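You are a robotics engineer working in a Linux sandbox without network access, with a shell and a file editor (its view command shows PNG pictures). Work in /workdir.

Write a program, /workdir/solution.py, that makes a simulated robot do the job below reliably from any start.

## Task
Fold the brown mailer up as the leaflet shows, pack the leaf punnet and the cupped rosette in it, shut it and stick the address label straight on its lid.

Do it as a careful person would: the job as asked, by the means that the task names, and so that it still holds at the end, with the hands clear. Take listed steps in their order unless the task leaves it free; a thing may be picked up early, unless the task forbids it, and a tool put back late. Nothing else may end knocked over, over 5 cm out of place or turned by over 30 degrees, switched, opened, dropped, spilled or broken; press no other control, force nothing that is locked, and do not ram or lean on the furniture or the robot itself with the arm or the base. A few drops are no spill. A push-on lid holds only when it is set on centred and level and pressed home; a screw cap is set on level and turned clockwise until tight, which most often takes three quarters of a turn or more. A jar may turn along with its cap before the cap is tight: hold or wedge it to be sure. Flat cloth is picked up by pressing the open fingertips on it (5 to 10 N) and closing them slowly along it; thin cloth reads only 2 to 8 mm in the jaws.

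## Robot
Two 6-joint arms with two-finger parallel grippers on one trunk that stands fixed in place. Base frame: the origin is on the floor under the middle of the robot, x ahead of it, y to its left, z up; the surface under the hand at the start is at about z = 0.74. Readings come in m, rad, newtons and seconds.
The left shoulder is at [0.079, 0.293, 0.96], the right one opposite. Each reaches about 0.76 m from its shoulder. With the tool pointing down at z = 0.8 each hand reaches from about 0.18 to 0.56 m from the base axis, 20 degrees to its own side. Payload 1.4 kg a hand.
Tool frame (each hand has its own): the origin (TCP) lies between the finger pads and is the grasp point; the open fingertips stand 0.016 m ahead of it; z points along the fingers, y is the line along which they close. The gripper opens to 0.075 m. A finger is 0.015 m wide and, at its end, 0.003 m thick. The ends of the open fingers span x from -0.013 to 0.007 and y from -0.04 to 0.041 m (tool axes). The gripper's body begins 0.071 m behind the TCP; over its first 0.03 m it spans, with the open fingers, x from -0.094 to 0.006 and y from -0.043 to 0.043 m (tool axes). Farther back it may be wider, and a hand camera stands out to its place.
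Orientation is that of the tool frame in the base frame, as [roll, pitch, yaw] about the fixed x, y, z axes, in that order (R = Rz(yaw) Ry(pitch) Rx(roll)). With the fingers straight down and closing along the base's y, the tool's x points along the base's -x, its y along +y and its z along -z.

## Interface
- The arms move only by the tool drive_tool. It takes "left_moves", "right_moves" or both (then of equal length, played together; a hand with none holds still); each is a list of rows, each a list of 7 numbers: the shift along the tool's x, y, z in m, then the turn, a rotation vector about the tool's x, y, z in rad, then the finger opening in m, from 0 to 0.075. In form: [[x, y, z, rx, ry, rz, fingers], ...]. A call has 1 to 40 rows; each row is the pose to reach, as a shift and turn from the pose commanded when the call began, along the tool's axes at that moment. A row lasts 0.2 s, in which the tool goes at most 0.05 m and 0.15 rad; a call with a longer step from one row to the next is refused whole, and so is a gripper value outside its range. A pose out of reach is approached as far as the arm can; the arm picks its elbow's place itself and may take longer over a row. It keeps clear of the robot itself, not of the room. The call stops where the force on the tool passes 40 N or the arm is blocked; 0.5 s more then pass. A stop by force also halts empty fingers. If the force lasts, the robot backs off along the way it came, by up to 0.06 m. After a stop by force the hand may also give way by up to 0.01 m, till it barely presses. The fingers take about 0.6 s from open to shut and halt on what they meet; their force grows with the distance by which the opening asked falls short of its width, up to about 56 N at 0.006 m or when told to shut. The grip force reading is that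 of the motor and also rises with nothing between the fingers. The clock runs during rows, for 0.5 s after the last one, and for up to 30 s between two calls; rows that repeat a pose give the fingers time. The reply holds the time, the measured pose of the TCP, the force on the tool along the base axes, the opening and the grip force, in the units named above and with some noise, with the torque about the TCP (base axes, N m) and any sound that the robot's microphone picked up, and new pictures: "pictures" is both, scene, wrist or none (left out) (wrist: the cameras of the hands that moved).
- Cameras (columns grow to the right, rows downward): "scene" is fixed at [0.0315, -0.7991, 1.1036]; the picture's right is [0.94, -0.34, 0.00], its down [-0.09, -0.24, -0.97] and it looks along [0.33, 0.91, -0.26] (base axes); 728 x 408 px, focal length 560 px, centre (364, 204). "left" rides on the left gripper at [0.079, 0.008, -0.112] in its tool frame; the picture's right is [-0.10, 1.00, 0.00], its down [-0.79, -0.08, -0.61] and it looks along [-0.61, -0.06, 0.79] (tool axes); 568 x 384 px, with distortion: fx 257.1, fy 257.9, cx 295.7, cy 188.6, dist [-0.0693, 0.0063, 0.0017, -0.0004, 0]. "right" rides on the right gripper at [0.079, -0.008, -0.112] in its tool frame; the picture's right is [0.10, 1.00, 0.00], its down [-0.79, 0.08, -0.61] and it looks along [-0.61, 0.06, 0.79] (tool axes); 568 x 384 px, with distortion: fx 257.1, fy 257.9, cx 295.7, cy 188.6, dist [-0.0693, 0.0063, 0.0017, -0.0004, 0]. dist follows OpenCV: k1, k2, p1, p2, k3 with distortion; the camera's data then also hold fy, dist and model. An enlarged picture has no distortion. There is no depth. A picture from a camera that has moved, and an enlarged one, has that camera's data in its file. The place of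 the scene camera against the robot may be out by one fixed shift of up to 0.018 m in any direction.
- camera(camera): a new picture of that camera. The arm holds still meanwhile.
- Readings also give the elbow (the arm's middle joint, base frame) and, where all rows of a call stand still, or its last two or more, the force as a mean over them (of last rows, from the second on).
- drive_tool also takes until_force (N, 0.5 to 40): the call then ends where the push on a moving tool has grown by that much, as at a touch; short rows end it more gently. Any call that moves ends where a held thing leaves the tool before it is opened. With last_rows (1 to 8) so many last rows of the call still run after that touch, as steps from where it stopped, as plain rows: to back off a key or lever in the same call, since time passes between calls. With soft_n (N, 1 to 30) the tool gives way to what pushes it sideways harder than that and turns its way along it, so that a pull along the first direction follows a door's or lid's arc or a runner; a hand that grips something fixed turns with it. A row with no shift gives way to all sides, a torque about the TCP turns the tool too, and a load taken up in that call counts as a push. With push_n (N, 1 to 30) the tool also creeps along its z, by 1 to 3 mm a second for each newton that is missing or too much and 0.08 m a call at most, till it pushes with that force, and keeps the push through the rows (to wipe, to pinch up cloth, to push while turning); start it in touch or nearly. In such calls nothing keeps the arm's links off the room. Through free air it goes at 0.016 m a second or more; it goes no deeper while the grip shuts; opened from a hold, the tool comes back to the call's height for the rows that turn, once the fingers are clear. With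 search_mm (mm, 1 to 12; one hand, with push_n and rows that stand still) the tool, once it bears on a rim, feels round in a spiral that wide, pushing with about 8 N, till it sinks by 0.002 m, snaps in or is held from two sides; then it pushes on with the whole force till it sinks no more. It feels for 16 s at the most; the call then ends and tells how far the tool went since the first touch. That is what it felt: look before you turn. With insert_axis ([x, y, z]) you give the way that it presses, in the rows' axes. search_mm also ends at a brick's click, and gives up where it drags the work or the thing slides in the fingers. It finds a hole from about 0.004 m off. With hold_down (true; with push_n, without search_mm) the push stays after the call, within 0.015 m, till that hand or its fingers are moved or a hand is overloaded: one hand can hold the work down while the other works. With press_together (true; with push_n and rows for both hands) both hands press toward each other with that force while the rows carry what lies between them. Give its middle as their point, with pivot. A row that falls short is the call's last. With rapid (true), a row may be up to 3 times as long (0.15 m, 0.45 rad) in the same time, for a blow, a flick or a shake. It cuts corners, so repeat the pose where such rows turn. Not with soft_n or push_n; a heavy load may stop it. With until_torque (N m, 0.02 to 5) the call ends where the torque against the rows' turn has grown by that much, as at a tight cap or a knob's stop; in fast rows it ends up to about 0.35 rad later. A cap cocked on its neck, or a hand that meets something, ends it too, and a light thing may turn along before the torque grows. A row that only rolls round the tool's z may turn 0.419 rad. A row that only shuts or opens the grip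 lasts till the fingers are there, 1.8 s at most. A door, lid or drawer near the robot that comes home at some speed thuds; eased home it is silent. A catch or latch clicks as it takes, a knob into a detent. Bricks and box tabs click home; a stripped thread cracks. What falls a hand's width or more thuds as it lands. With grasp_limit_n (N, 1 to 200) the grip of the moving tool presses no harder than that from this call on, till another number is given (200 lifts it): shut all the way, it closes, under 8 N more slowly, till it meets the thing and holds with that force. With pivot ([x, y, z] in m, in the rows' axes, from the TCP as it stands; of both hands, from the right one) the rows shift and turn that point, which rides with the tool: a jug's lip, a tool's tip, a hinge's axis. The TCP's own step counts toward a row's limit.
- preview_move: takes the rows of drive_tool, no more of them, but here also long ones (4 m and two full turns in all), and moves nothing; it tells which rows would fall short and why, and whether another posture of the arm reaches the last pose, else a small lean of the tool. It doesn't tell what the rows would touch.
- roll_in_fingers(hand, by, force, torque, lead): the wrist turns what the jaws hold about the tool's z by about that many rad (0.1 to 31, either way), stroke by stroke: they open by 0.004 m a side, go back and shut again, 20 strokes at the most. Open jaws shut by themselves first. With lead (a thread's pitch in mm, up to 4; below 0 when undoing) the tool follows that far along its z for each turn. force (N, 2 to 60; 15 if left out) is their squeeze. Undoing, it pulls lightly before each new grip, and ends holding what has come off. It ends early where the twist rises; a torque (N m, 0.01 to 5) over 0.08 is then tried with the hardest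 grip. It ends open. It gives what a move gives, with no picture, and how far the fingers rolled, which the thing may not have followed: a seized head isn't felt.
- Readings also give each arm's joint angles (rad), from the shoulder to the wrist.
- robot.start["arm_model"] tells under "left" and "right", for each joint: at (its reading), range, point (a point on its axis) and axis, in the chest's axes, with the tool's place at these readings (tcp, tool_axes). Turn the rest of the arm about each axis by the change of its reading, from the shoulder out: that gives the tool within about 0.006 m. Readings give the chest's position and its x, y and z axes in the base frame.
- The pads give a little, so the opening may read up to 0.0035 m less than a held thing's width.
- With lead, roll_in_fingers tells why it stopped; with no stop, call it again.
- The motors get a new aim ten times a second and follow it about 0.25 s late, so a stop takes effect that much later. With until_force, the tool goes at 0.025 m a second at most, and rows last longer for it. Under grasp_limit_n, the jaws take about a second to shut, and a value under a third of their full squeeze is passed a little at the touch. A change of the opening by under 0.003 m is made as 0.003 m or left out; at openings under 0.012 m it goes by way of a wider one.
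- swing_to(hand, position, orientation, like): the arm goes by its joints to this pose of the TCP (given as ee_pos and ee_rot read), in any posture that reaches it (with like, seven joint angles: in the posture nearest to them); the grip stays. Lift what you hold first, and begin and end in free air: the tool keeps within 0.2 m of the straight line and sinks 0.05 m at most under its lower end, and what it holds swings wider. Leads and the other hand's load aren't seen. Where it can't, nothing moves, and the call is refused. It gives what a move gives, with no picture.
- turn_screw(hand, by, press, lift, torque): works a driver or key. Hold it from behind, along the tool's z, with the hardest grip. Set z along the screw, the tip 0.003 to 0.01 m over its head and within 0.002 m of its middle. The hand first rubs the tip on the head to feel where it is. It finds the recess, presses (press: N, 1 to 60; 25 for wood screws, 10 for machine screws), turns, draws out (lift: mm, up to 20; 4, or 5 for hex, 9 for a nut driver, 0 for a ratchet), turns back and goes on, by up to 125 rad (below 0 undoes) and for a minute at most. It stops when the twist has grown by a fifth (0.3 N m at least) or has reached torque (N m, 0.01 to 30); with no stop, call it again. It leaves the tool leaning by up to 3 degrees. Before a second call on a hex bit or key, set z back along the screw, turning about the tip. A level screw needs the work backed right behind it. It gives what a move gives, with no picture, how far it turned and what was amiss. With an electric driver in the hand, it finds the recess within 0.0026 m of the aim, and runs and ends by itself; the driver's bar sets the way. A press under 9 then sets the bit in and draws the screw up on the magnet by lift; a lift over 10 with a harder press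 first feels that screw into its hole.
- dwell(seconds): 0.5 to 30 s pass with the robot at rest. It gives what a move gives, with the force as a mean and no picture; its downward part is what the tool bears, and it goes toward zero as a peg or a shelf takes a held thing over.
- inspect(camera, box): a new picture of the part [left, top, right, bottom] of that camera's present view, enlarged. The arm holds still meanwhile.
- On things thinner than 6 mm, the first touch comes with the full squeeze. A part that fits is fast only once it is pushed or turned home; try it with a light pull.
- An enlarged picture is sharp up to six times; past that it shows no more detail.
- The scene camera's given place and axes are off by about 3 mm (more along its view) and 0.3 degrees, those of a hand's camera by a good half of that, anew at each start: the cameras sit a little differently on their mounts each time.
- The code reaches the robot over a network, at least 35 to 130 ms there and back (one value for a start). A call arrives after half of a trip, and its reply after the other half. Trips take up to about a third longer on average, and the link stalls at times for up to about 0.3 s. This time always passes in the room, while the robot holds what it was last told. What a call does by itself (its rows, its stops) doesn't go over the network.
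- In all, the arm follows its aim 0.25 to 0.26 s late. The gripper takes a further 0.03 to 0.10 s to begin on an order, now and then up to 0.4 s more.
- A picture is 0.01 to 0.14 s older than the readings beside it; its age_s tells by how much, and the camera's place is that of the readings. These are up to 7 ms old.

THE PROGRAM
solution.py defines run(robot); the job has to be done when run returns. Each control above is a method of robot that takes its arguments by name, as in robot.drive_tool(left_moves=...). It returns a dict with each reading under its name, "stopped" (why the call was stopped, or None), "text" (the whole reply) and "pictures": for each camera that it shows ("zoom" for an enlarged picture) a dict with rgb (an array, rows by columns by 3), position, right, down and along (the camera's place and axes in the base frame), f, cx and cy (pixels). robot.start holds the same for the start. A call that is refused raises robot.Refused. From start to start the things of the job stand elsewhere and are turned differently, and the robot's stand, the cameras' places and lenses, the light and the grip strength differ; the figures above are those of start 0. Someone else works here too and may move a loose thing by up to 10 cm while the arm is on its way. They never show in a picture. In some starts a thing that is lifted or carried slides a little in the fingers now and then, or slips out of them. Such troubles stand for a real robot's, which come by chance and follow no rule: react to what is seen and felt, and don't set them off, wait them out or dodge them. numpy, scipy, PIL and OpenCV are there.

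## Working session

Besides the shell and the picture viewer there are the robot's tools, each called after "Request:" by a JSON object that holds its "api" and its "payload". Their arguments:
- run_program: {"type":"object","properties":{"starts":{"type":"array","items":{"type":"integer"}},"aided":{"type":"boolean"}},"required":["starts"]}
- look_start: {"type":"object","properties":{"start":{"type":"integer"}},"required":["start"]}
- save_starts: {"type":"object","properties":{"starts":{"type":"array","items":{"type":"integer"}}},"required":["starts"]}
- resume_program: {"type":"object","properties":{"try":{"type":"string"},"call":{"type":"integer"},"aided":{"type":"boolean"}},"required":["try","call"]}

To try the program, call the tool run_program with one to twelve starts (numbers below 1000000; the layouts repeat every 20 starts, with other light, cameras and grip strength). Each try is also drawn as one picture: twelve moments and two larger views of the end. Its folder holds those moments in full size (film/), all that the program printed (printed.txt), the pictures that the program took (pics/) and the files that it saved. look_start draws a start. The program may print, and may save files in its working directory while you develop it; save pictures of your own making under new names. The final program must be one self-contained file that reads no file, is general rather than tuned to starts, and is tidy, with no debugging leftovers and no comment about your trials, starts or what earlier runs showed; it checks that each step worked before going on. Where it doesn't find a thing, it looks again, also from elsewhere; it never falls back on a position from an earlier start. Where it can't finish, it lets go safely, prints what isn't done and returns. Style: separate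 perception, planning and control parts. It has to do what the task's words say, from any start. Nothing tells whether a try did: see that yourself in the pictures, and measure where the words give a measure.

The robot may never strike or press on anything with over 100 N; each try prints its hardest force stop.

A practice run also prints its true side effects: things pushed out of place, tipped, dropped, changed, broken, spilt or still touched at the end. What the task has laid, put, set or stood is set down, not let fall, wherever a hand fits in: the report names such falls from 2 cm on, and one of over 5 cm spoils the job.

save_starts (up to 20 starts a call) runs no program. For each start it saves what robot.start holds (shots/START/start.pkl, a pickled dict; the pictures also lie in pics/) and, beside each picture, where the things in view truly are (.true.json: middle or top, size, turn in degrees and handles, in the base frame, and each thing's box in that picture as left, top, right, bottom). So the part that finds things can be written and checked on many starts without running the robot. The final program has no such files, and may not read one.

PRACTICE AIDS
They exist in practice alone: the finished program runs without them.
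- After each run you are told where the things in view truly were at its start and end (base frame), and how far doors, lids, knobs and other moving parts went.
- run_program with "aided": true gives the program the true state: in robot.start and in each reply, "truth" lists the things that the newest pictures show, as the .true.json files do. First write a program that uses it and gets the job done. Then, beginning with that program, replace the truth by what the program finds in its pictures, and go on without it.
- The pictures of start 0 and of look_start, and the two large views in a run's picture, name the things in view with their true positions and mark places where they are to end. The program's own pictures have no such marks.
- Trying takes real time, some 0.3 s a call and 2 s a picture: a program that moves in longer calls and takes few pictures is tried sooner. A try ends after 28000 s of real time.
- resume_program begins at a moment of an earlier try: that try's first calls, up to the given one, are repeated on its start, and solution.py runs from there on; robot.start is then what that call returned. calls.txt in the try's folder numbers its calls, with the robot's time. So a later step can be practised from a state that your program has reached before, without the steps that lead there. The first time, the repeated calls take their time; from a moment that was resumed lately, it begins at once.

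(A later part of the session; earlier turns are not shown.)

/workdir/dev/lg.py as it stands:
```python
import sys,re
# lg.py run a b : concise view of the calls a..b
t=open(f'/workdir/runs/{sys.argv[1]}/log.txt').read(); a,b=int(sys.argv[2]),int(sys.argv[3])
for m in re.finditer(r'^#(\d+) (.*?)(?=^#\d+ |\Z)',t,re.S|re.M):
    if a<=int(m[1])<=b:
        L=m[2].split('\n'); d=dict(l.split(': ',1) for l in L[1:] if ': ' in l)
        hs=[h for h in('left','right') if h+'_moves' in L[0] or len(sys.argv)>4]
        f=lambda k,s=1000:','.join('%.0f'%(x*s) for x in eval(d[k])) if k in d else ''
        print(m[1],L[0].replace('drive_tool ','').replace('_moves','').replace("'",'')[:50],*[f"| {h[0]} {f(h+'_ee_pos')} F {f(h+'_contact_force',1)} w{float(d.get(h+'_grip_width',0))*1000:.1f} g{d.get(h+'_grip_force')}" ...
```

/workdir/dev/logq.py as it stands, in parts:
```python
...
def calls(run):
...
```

View /tmp/a.png

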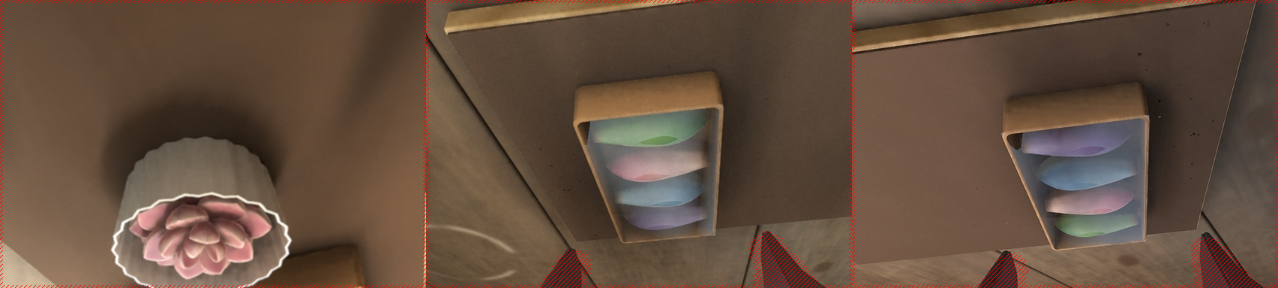

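```bash
cd /workdir/dev; for s in 0 9; do grep -h "look rosette\|put_in" ../runs/109_start$s/dev.txt | cut -c1-75 | head -7; done; python3 lg.py 109_start0 376 382 | cut -c1-110; python3 lg.py 109_start0 53 56| cut -c1-110
```

```text
  #54 look rosette 0.27 r=0.31 (415 380 -84) err -1.5 0.8 -115.9°
  #56 look rosette 0.01 r=0.53 (416 380 -82) err -0.7 0.3 -113.7°
#374 put_in rosette t=1141
  #376 look rosette 0.03 r=0.54 (416 380 -146) err -0.8 0.4 -177.9°
  #382 look rosette 0.01 r=0.04 (433 357 85) err -1.4 3.0 52.6°
#389 put_in rosette t=1174
  #391 look rosette 0.03 r=0.50 (434 355 175) err -1.1 0.5 142.7°
  #58 look rosette 0.27 r=0.39 (411 276 172) err 1.8 2.5 34.9°
  #60 look rosette 0.01 r=0.56 (411 276 -43) err 1.7 1.8 -179.5°
#464 put_in rosette t=1452
  #466 look rosette 0.03 r=0.56 (411 276 61) err 0.7 1.2 -76.6°
  #472 look rosette 0.01 r=0.02 (436 288 -53) err 0.1 -1.3 170.4°
#479 put_in rosette t=1485
  #481 look rosette 0.03 r=0.52 (438 290 -157) err 1.7 0.6 65.8°
376 inspect {camera: left, box: 4}
377 {left: 23} | l 311,9,972 F 1,0,2 w27.2 g0.1
378 inspect {camera: left, box: 4}
379 inspect {camera: scene, box: 4}
380 {left: 23} | l 417,393,816 F -1,-1,2 w75.0 g0.0
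381 {left: 2} | l 419,391,816 F -0,0,0 w75.0 g0.0
382 inspect {camera: left, box: 4}
53 {left: 16} | l 402,269,947 F 1,-1,1 w75.0 g0.1
54 camera {camera: left}
55 {left: 9} | l 427,354,886 F -3,0,-0 w75.0 g0.0
56 inspect {camera: left, box: 4}
```

```bash
cd /workdir/dev; for s in 1 2 4 6 13; do echo "== $s"; grep -B4 -A2 -m1 "TROUBLE the front wall is not" ../runs/109_start$s/dev.txt | grep -v '^  site\|left the tool\|^$' | cut -c1-120; done; cat lg.py | head -20
```

```text
== 1
#170 set_ear right back t=487
  #170 bring left (340 -100 -80)
  #171 left stroke on base cost 0.4 
  TROUBLE the front wall is not between the fingers
  #183 track r3 s=0.51 F=50 B=86 L=6 lbe?-13 rbe=-13 (335 -90 0 -90.2) | -0.1 -0.3 -0.6 -0.0°   
#183 set_ear right back t=558
== 2
#181 set_ear left back t=547
  #181 bring right (365 -0 -90)
  #182 right stroke on base cost 0.4 
  TROUBLE the front wall is not between the fingers
  #194 track l3 s=0.41 F=49 B=84 lbe=-9 rbe?-10 (358 30 -0 -92.8) | -0.9 -0.3 0.6 -0.1°   
#194 set_ear left back t=622
== 4
#183 set_ear right back t=573
  #183 bring left (315 -100 -75)
  #184 left stroke on base cost 2.3 
  TROUBLE the front wall is not between the fingers
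  #195 track r3 s=0.51 F=51 B=85 lbe?-13 rbe=-12 (341 -102 0 -77.2) | 0.7 0.1 -0.7 0.2°   
#195 set_ear right back t=640
== 6
#188 set_ear left back t=546
  #188 bring right (378 -60 -90)
  #189 right stroke on base cost 1.1 
  TROUBLE the front wall is not between the fingers
  #202 track r3 s=0.50 F=50 B=87 L=7 lbe=-15 rbe=-15 (334 -61 0 -93.8) | 0.4 0.7 -0.1 0.2°   
#202 set_ear left back t=624
== 13
#251 roll right t=786
  #251 bring left (378 -0 -100)
  #251 left stroke on base cost 0.6 
  TROUBLE the front wall is not between the fingers
  #269 track l5 s=0.53 F=50 B=83 lbe=-13 rfe=91 rbe=94 (396 79 0 -101.7) | -0.0 -0.0 -0.8 0.0° rfe+3 rt+5 ri-5  
#269 roll right t=881
import sys,re
# lg.py run a b : concise view of the calls a..b
t=open(f'/workdir/runs/{sys.argv[1]}/log.txt').read(); a,b=int(sys.argv[2]),int(sys.argv[3])
for m in re.finditer(r'^#(\d+) (.*?)(?=^#\d+ |\Z)',t,re.S|re.M):
    if a<=int(m[1])<=b:
        L=m[2].split('\n'); d=dict(l.split(': ',1) for l in L[1:] if ': ' in l)
        hs=[h for h in('left','right') if h+'_moves' in L[0] or len(sys.argv)>4]
        f=lambda k,s=1000:','.join('%.0f'%(x*s) for x in eval(d[k])) if k in d else ''
        print(m[1],L[0].replace('drive_tool ','').replace('_moves','').replace("'",'')[:50],*[f"| {h[0]} {f(h+'_ee_pos')} F {f(h+'_contact_force',1)} w{float(d.get(h+'_grip_width',0))*1000:.1f} g{d.get(h+'_grip_force')}" for h in hs],*[l[:90] for l in L[1:] if re.search('heard|stopped|short',l)])
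```

```bash
cd /workdir/dev; python3 lg.py 109_start1 171 175 | cut -c1-100; python3 lg.py 109_start2 182 185| cut -c1-100; python3 lg.py 109_start13 251 256| cut -c1-100; echo; python3 lg.py 109_start1 184 196| cut -c1-130
```

```text
171 {right: 16} | r 320,-373,1038 F 0,-0,-2 w0.0 g41.1
172 {left: 3} | l 346,106,841 F -1,-0,-1 w55.8 g0.0
173 {left: 33} | l 248,-5,838 F 0,-0,1 w55.8 g0.0
174 {left: 17} | l 262,-40,802 F 1,2,6 w6.5 g6.3
175 {left: 5} | l 262,-40,802 F 0,3,6 w6.5 g7.1
182 {left: 23} | l 324,362,1037 F 0,-1,-1 w65.9 g0.0
183 {right: 34} | r 274,-60,834 F -0,0,2 w56.2 g0.2
184 {right: 2} | r 272,-62,831 F 0,0,2 w56.2 g0.1
185 {right: 17} | r 288,-32,794 F -2,-3,9 w7.0 g7.9
251 inspect {camera: left, box: 4}
252 {left: 40} | l 336,185,833 F 0,-1,1 w55.4 g0.1
253 {left: 4} | l 342,178,829 F 0,0,1 w55.4 g0.0
254 {left: 2} | l 343,176,834 F -0,-0,-2 w55.4 g0.0
255 {left: 2} | l 342,176,834 F -1,-0,-2 w55.4 g0.0
256 {left: 17} | l 345,146,794 F 0,2,6 w7.4 g9.1

184 {left: 22} | l 254,-15,840 F 2,-0,1 w56.4 g0.0
185 {left: 2} | l 249,-15,840 F 2,-2,-0 w56.4 g0.1
186 {left: 2} | l 251,-12,837 F -2,2,-1 w56.4 g0.1
187 {left: 17} | l 268,-50,800 F 0,0,0 w8.1 g2.1 stopped in row 16 (left hand): the held thing left the tool; the commanded pose i
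188 {left: 1, right: 1} | l 268,-51,800 F -0,1,2 w2.8 g15.3 | r 318,-253,924 F -0,0,0 w0.0 g41.1
189 {right: 12} | r 321,-375,1037 F 1,-0,-1 w0.0 g41.2
190 {left: 5} | l 264,-44,811 F 1,-0,-1 w2.8 g16.0
191 {left: 12} | l 308,-28,806 F -3,2,0 w2.8 g15.0
192 {left: 2} | l 310,-25,804 F 0,-1,3 w2.8 g15.3
193 {left: 2} | l 309,-21,801 F -1,-0,1 w2.8 g14.9
194 {left: 5} | l 310,-22,799 F -2,2,10 w2.8 g15.1
195 {left: 5} | l 309,-23,799 F -1,1,4 w2.8 g14.7 stopped in row 5 (left hand): the force on the tool passed its limit at 40 N (th
196 {left: 5} | l 310,-23,799 F -1,0,1 w2.8 g15.6
```

```bash
cd /workdir/dev; cat > q11.py <<'E'
import re,sys,subprocess,glob
for d in sorted(glob.glob('/workdir/runs/109_*')):
    run=d.split('/')[-1]; t=open(d+'/log.txt').read(); calls={}
    for m in re.finditer(r'^#(\d+) (.*?)(?=^#\d+ |\Z)',t,re.S|re.M):
        L=m[2].split('\n'); calls[int(m[1])]=(L[0],dict(l.split(': ',1) for l in L[1:] if ': ' in l))
    out=[]
    for m in re.finditer(r'#(\d+) bring (\w+)',open(d+'/dev.txt').read()):
        c,h=int(m[1]),m[2]
        for k in range(c+1,min(c+10,max(calls)-4)):
            w=lambda k:float(calls[k][1].get(h+'_grip_width',1))*1000
            if w(k)<12 and 25<w(k-1)<80: out.append(h[0]+' '.join('%.1f/%.0f'%(w(j),float(calls[j][1][h+'_grip_force'])) for j in(k,k+2) if h+'_grip_force' in calls[j][1])); break
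    print(run[4:],' | '.join(out))
E
python3 q11.py
```

```text
start0 r2.5/56 2.5/56 | l2.3/56 2.3/56
start1 l6.5/6 27.3/0 | l8.1/2 2.8/15 | l2.5/54 2.5/54 | l7.1/3 2.2/45 | l2.5/47 2.5/47 | l4.0/8 2.5/54
start10 r2.4/57 2.4/57 | l2.2/56 2.2/57 | l2.2/57 2.2/57
start11 r2.8/26 2.8/26
start12 r2.7/56 2.7/56 | r2.7/15 2.7/15 | l2.3/56 2.3/56 | l2.1/56 2.1/56
start13 l2.3/59 2.3/59 | l7.4/9 27.3/0 | l6.6/9 26.9/0 | l2.7/22 2.7/23
start2 r7.0/8 26.9/0 | r2.7/19 2.7/19 | r2.3/57 2.3/57 | r5.5/10 26.5/0 | r5.5/9 26.5/0
start4 l6.1/6 27.0/0 | l2.5/52 2.5/52 | l8.6/7 8.6/6 | l6.8/8 6.8/7 | l6.5/7 27.4/0
start5 
start6 r6.2/6 27.1/0 | r7.5/7 27.5/0 | r6.6/4 2.6/49 | r2.2/34 2.2/34 | l2.2/53 2.2/53 | l2.2/53 2.2/53 | l2.2/53 2.2/53 | l2.2/52 2.2/53 | l2.2/53 2.2/52
start7 l2.6/60 2.4/60
start9 l2.6/60 2.6/59 | r2.0/59 2.0/59 | r2.0/59 2.0/59
```

```bash
cd /workdir/dev; cat > q12.py <<'E'
import re,sys,glob
for d in sorted(glob.glob(sys.argv[1])):
    run=d.split('/')[-1]; t=open(d+'/log.txt').read(); calls={}
    for m in re.finditer(r'^#(\d+) (.*?)(?=^#\d+ |\Z)',t,re.S|re.M):
        L=m[2].split('\n'); calls[int(m[1])]=(L[0],dict(l.split(': ',1) for l in L[1:] if ': ' in l))
    out=[]
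    for c,(h,v) in calls.items():
        if "'grasp_limit_n': 45" in h:
            s='left' if 'left_moves' in h else 'right'; f=lambda j:'%.0f/%.0f'%(float(calls[j][1][s+'_grip_width'])*1000,float(calls[j][1][s+'_grip_force']))
            out.append(f'#{c}{s[0]} {f(c-1)}>{f(c)}'+(f'>{f(c+1)}' if 'grasp' not in calls[c+1][0] else '')+'*'*any('heard' in calls[j][1] for j in range(c,min(c+8,max(calls)))))
    if out: print(run[4:],' '.join(out))
E
python3 q12.py '/workdir/runs/109_*'
```

```text
start0 #235l 19/0>9/39* #325r 18/2>9/41 #332r 13/1>9/42 #339r 13/0>9/41
start1 #254r 19/11>18/35>12/43 #293r 19/5>0/21>0/21 #331r 25/40>21/37>22/21 #374r 18/0>2/54>2/54
start10 #232l 18/18>9/41 #239l 13/0>9/42 #246l 13/0>9/41 #374r 18/0>9/41*
start12 #214l 19/10>9/42 #221l 13/0>9/41 #256l 18/0>9/41 #263l 13/0>9/41* #357r 17/8>9/42 #364r 13/0>9/41 #371r 13/0>9/41
start13 #234r 18/0>2/58>2/59 #315r 18/0>2/59>2/59
start2 #241l 18/5>9/42 #289l 28/57>25/38>11/38
start6 #277l 18/1>9/39 #284l 13/0>9/38 #323l 18/0>9/38* #441r 24/43>23/41>6/49 #489r 22/26>21/36>2/54 #538r 58/52>58/52>58/51 #585r 60/52>60/53>60/51
start9 #272r 20/16>18/36>9/42 #280r 12/0>9/41* #347l 18/0>9/43 #354l 12/0>9/41 #361l 13/0>9/42 #419l 18/0>9/40*
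```

```bash
cd /workdir/dev; cat > rl.sh <<'E'
#!/bin/bash
# rl.sh run : the rolls
awk '/^#[0-9]+ /{on=($2=="roll")} on' /workdir/runs/$1/dev.txt | grep -vE 'spring|left the tool|^  site|stroke on .* cost [0-9]\.[0-9] $|^$|flat w(8|9)' | sed -E 's/ t=[0-9]*$//; s/^  //; s/ track / /; s/ s=0\.[0-9]+//; s/ \|.*//; s/out of reach, approached as far as the arm can: row [0-9]*//; s/stopped in row.*passed its limit.*/FORCE/; s/TROUBLE a move was stopped.*//; s/ l?r?[fb]e[=?](9[0-9]|8[5-9]|-?1?[0-9])\b//g; s/\(1 is at the shoulder\)//; s/~~ ([0-9]+) heard: click.*/click\1/; s/ and [0-9.]+ rad.*//' | grep -v '^$' | cut -c1-125 | paste -sd'~' | sed 's/~#\([0-9]*\) roll/\n#\1 roll/g'
E
chmod +x rl.sh; for s in 0 2 4 6 9 10 12; do echo "== $s"; ./rl.sh 109_start$s | head -4; done
```

```text
== 0
#220 roll left~click238~#255 l5 F=91 B=89 lt=81 li=98 (420 -32 -0 -81.9)
#309 roll right~click347~#357 r5 F=91 B=90 lt=81 li=98 (396 25 0 -95.3)
== 2
#229 roll left~#230 left stroke on left inner cost 10.7 ~#235 left stroke on left inner cost 10.7 ~!! 244 None ["left hand  (row 2: the arm would meet the robot's body; short by 0.013 m~#262 l5 F=79 B=82 lt=70 li=107 (376 13 -0 -90.5)
#262 roll left~#262 bring right (390 -0 -80)~#280 l4 F=90 B=82 lo?51 lt?47 li=64 (391 4 0 -80.0)~!! 290 FORCE~flat w10.9 moved 0.0 calls 2~#308 l5 F=50 B=83 lo=51 lt=14 li=71 (416 7 0 -76.0)
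#308 roll left~#308 bring right (403 -0 -80)~TROUBLE the front wall is not between the fingers~!! 317 None ['right hand  (row 26: joint 4 at its end ; short by 0.007 m~#328 l5 F=46 B=82 lo=50 lt=14 li=71 (410 12 -0 -76.2)
#328 roll left~#328 bring right (403 -0 -80)~TROUBLE the front wall is not between the fingers~#344 l5 F=49 B=81 lo=50 lt=14 li=71 (406 16 0 -76.2)~TROUBLE the left wall did not work
== 4
#231 roll right~#231 bring left (340 -40 -65)~#242 r2 F=89 B=84 (343 -51 0 -67.5)~!! 255 None ["left hand  (row 3: the arm would meet the robot's body; short by 0.008 m~#269 r3 F=51 B=81 ro=50 rt=51 ri=52 (352 -44 0 -70.1)
#269 roll right~#269 bring left (340 -60 -70)~TROUBLE the front wall is not between the fingers~#284 r3 F=51 B=81 ro=50 rt=51 ri=51 (355 -53 0 -69.6)
#284 roll right~#284 bring left (340 -60 -70)~TROUBLE the front wall is not between the fingers~#299 r3 F=51 B=80 ro=50 rt=51 ri=51 (359 -62 0 -70.0)
#299 roll right~#299 bring left (340 -60 -70)~TROUBLE the front wall is not between the fingers~#313 r3 F=51 B=80 ro=49 rt=50 ri=51 (362 -73 0 -70.1)~TROUBLE the right wall did not work
== 6
#263 roll left~!! 287 None ["left hand  (row 3: the arm would meet the robot's body; short by 0.025 m~#305 r5 F=80 B=86 L=5 lt=80 li=99 (372 -88 -0 -89.3)
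#305 roll left~#305 bring right (378 -60 -85)~#320 l2 F=90 B=85 L=5 lt?74 li?101 (379 -56 0 -84.8)~click323~#344 l5 F=90 B=89 L=5 (379 -57 0 -84.9)
#408 roll right~#408 bring left (415 40 -75)~#426 r2 F=90 B=90 L=5 (412 42 0 -74.9)~flat w5.5 moved 0.0 calls 2~TROUBLE the wall is not flat between the jaws~#460 l5 F=90 B=89 L=5 ro=49 ri=25 (417 54 -0 -72.4)
#460 roll right~#460 bring left (415 40 -75)~#473 r2 F=90 B=89 L=5 T?3 ro?47 rt?4 ri=25 (407 43 0 -75.5)~flat w2.4 moved 0.0 calls 2~TROUBLE the wall is not flat between the jaws~#510 l5 F=89 B=89 L=6 ro?48 rt?4 ri=22 (416 53 0 -73.3)
== 9
#260 roll right~#261 right stroke on right inner cost 10.6 ~#266 right stroke on right inner cost 10.6 ~click283~#300 r5 F=88 B=89 L=4 (448 -14 -0 -104.2)
#333 roll left~!! 364 None ["left hand  (row 3: the arm would meet the robot's body; short by 0.005 m~#381 r5 F=89 B=90 L=4 lt=79 li=100 (391 -43 0 -81.2)
#381 roll left~#381 bring right (390 -40 -80)~TROUBLE the left arm finds no free way~#398 r5 F=89 B=90 L=4 lt=79 li=100 (391 -39 0 -79.4)
#398 roll left~#398 bring right (390 -40 -80)~#415 l4 F=90 B=90 L=4 lt?79 li=100 (387 -43 0 -79.3)~click419~#439 l5 F=89 B=90 L=4 (386 -43 0 -79.0)
== 10
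#218 roll left~click254~#266 l5 F=90 B=89 (401 -53 0 -81.2)
#320 roll right~!! 327 FORCE~!! 335 None ['right hand  (row 27: joint 4 at its end ; short by 0.004 m~#349 l5 F=89 B=90 ri?-3 (403 8 0 -92.6)
#349 roll right~#349 bring left (390 20 -100)~#359 r2 F=90 B=90 ri?-3 (389 22 0 -100.3)~click377~#394 r5 F=90 B=90 (389 24 0 -100.1)
== 12
#201 roll left~!! 224 None ["left hand  (row 5: the arm would meet the robot's body; short by 0.004 m~#242 r5 F=80 B=85 L=5 lt=76 li=103 (371 -85 -0 -88.7)
#242 roll left~#242 bring right (378 -40 -85)~#253 l2 F=89 B=84 L=5 lt?74 li?101 (380 -39 0 -85.7)~click266~#283 l5 F=89 B=89 L=4 lt=80 li=99 (380 -39 0 -85.8)
#330 roll right~#330 bring left (390 40 -80)~#344 r2 F=90 B=90 L=4 lt=80 li=99 (391 44 0 -79.5)~click379~#391 r5 F=90 B=90 L=4 lt=80 li=99 ri?101 (392 46 0 -78.9)
```

```bash
cd /workdir/dev; cat gp.py | head -30; for a in "109_start2 244" "109_start4 255" "109_start6 287" "109_start9 364" "109_start12 224"; do python3 gp.py $a; done; grep -h '!!' ../runs/109_start5/dev.txt | cut -c1-170; grep -n "TRUNK =" -A6 ../src/b_body.py
```

```text
import sys,re
from lib import *
t=open(f'/workdir/runs/{sys.argv[1]}/log.txt').read()
for m in re.finditer(r'^#(\d+) (.*?)(?=^#\d+ |\Z)',t,re.S|re.M):
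    if m[1] in sys.argv[2:]:
        d=dict(l.split(': ',1) for l in m[2].split('\n')[1:] if ': ' in l); r={k:eval(v) for k,v in d.items() if re.search('_ee_|grip_width',k)}
        B={h:arm_balls(h,inverse(h,read_pose(r,h)),r[h+'_grip_width']) for h in HANDS}
        D=cdist(B['left'][:,:3],B['right'][:,:3])-B['left'][:,3:]-B['right'][:,3]; i,j=np.unravel_index(D.argmin(),D.shape)
        print(m[1],'gap %.0f'%(D.min()*1000),i,j,len(D),B['left'][i]*1000,B['right'][j]*1000)
        for h in HANDS:
            P=Blocks(TRUNK).distances(B[h][:-5]); k,i=np.unravel_index(P.argmin(),P.shape); print('  ',h,list(TRUNK)[k],'%.0f'%(P.min()*1000),i,B[h][i]*1000,'z axis',read_pose(r,h)[:3,2],'x',read_pose(r,h)[:3,0])
244 gap 26 69 69 84 [325.45  36.4  974.75  40.  ] [372.15 -59.02 970.3   40.  ]
   left plinth 14 68 [210.74  88.7  823.37  17.  ] z axis [ 0.61 -0.08 -0.79] x [-0.79  0.04 -0.61]
   right plinth 93 58 [286.64 -93.76 854.89  14.  ] z axis [-0.01  0.47 -0.88] x [-0.01 -0.88 -0.47]
255 gap 55 21 56 84 [302.73 -32.9  885.69  10.  ] [347.39 -95.67 869.53  14.  ]
   left plinth 22 68 [218.51 123.75 857.98  17.  ] z axis [ 0.2  -0.43 -0.88] x [-0.4   0.78 -0.47]
   right plinth 49 68 [ 246.26 -185.96  846.28   17.  ] z axis [ 0.38  0.25 -0.89] x [-0.82 -0.37 -0.45]
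287 gap 56 69 43 84 [331.38 -62.75 968.31  40.  ] [ 326.8  -130.72  887.28   10.  ]
   left plinth 14 68 [211.21  -9.29 831.64  17.  ] z axis [ 0.54 -0.06 -0.84] x [-0.84 -0.04 -0.54]
   right plinth 82 58 [ 275.78 -201.26  851.26   14.  ] z axis [-0.01  0.66 -0.75] x [-0.11 -0.75 -0.65]
364 gap 33 69 43 84 [349.96 -24.42 965.05  40.  ] [355.49 -67.97 894.22  10.  ]
   left plinth 35 68 [232.12  24.17 823.39  17.  ] z axis [ 0.59  0.05 -0.8 ] x [-0.8  -0.08 -0.59]
   right plinth 125 54 [315.76 -91.34 900.25  14.  ] z axis [-0.04  0.71 -0.71] x [ 0.15 -0.69 -0.7 ]
224 gap 47 69 44 84 [350.42 -53.64 968.95  40.  ] [ 342.01 -132.62  907.18   14.  ]
   left plinth 23 68 [219.96   3.87 841.71  17.  ] z axis [ 0.48 -0.03 -0.87] x [-0.87 -0.01 -0.48]
   right plinth 89 57 [ 283.05 -174.15  866.57   14.  ] z axis [ 0.02  0.69 -0.73] x [ 0.02 -0.73 -0.69]
  !! 69 None ["right hand out of reach, approached as far as the arm can: row 14 (row 14: the arm would meet the robot's body; short by 0.017 m and 0.07 rad)"]
  !! 89 None ["right hand out of reach, approached as far as the arm can: row 14 (row 14: the arm would meet the robot's body; short by 0.019 m and 0.07 rad)"]
  !! 105 None ["right hand out of reach, approached as far as the arm can: row 14 (row 14: the arm would meet the robot's body; short by 0.015 m and 0.052 rad)"]
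  !! 121 None ["right hand out of reach, approached as far as the arm can: row 14 (row 14: the arm would meet the robot's body; short by 0.019 m and 0.07 rad)"]
117:TRUNK = {"plinth": PLINTH, "mast": (shift([-0.067, 0.0, 1.4]), cuboid(0.11, 0.11, 1.1)),
118-         **{hand + " shoulder": (shift(SHOULDER[hand]), cuboid(0.14, 0.14, 0.16)) for hand in HANDS}}
119-TABLE_TOP, CARD = 0.74, 0.003
120-
```

```bash
cd /workdir/dev; python3 gp.py 109_start5 69 89 | grep -v "left"; python3 lg.py 109_start5 66 69 1 | cut -c1-150; grep -n "def jacobian" -A12 ../src/a_geom.py; grep -n "def gravity_torque" -A10 ../src/a_geom.py; grep -n "^PLINTH" -A1 ../src/b_body.py; grep -n "^class Calibration" -A38 ../src/d_flat.py | grep -v '^\d*-$'; sed -n 69,70p ../runs/109_start5/calls.txt | cut -c1-200
```

```text
69 gap 229 62 69 84 [ 389.28  171.15 1009.14   16.  ] [313.86 -93.28 934.84  40.  ]
   right plinth 9 21 [199.15 -37.51 859.66  10.  ] z axis [-0.11  0.7  -0.71] x [ 0.11 -0.7  -0.7 ]
89 gap 312 79 21 84 [ 79.62 303.87 960.    50.  ] [200.64 -33.55 859.88  10.  ]
   right plinth 11 21 [200.64 -33.55 859.88  10.  ] z axis [-0.11  0.71 -0.7 ] x [ 0.1  -0.69 -0.71]
66 camera {camera: left} | l  F  w0.0 gNone | r  F  w0.0 gNone
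67 {right: 40} | l 430,274,943 F 1,0,-1 w75.0 g0.1 | r 312,-81,873 F 3,-0,-1 w75.0 g0.1
68 {right: 9} | l 430,274,944 F 1,-0,-2 w75.0 g0.0 | r 248,-50,804 F 0,-1,2 w75.0 g0.0
69 {right: 16} | l 430,273,944 F 2,-0,-1 w75.0 g0.0 | r 249,-49,754 F -0,0,19 w75.0 g0.1 right hand out of reach, approached as far as the arm can: ro
134:def jacobian(hand, q, point=TIP):
135-    points, directions, T = chain(hand, q)
136-    return np.vstack([np.cross(directions, apply(T, point) - points).T, directions.T])
137-
138-
139-def inverse(hand, T):
140-    """Joint angles for a pose of the TCP. Where the arm is too short, it is stretched toward the pose."""
141-    R = T[..., :3, :3]
142-    x, y, z = np.moveaxis(T[..., :3, 3] - R @ WRIST_TO_TCP - SHOULDER[hand], -1, 0)
143-    turret = np.arctan2(y, x)
144-    local = rot_z(-turret) @ R
145-    yaw = -np.arcsin(np.clip(local[..., 1, 2], -1, 1))
146-    pitch = np.arctan2(-local[..., 0, 2], -local[..., 2, 2])
160:def gravity_torque(hand, q):
161-    """A rough figure for the torque that the arm's own weight puts on each joint."""
162-    points, directions, T = chain(hand, q)
163-    p, torque = np.moveaxis(points, -2, 0), np.zeros(np.shape(q))
164-    for mass, centre, count in ((1.5, (p[1] + p[2]) / 2, 2), (1.0, (p[2] + p[3]) / 2, 3), (0.8, p[4], 4),
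165-                                (0.75, p[4] + 0.07 * T[..., :3, 2], 6)):
166-        lever = centre[..., None, :] - points
167-        torque[..., :count] += 9.81 * mass * (directions[..., 1] * lever[..., 0] - directions[..., 0] * lever[..., 1])[..., :count]
168-    return torque
169-
170-
116:PLINTH = (shift([0.0, 0.0, 0.82]), cuboid(0.36, 1.1, 0.1))
117-TRUNK = {"plinth": PLINTH, "mast": (shift([-0.067, 0.0, 1.4]), cuboid(0.11, 0.11, 1.1)),
117:class Calibration:
118-    """How a hand truly lies, given its motors' readings."""
119-
120-    PRIOR = np.r_[np.zeros(6), np.array([0.15, 0.11, 0.05, 0.09, 0.1, 0.06]) * DEG, 0.07 * DEG, 0.04 * DEG,
121-                  0.7 * DEG, np.zeros(11)]
122-    SPREAD = np.r_[np.full(6, 3 * DEG), np.full(6, 0.06 * DEG), 0.05 * DEG, 0.05 * DEG, 0.3 * DEG,
123-                   np.full(3, 1.5 * MM), np.full(3, 0.15 * DEG), np.full(3, 3 * MM), np.full(2, 0.5 * DEG)]
124-
125-    def __init__(self, hand, values=None):
126-        self.hand = hand
127-        self.values = self.PRIOR.copy() if values is None else values
128-        self.mount_error = twist(self.values[15:21])
129-        self.base_error = shift(SHOULDER[hand]) @ twist(np.r_[self.values[21:], 0]) @ shift(-SHOULDER[hand])
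130-
131-    @property
132-    def sag(self):
133-        return np.r_[self.values[12], self.values[12:15], self.values[14], self.values[14]]
134-
135-    def error(self, q, sense, weight=None):
136-        """True minus read joint angles: offsets, play against the last motion, and sag."""
137-        weight = gravity_torque(self.hand, q) if weight is None else weight
138-        return self.values[:6] - self.values[6:12] * sense + self.sag * weight
139-
140-    def tool(self, q, sense, weight=None):
141-        return self.base_error @ forward(self.hand, q + self.error(q, sense, weight))
142-
143-    def joints(self, T):
144-        """The true joint angles for a true pose of the TCP."""
145-        return inverse(self.hand, inv(self.base_error) @ T)
146-
147-
148-class Sighting:
149-    """The flat blank as a camera saw it; `stay` counts the places where the blank has lain."""
150-
151-    def __init__(self, picture, fit, stay):
152-        self.picture, self.blank, self.stay = picture, fit.pose, stay
153-        floor = np.diag([0.3 * MM] * 3 + [0.06 * DEG] * 3) ** 2
154-        self.whiten = inv(np.linalg.cholesky(inv(fit.information) + floor))
155-
69 219.5 s drive_tool
70 220.3 s swing_togrep: warning: stray \ before d
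```

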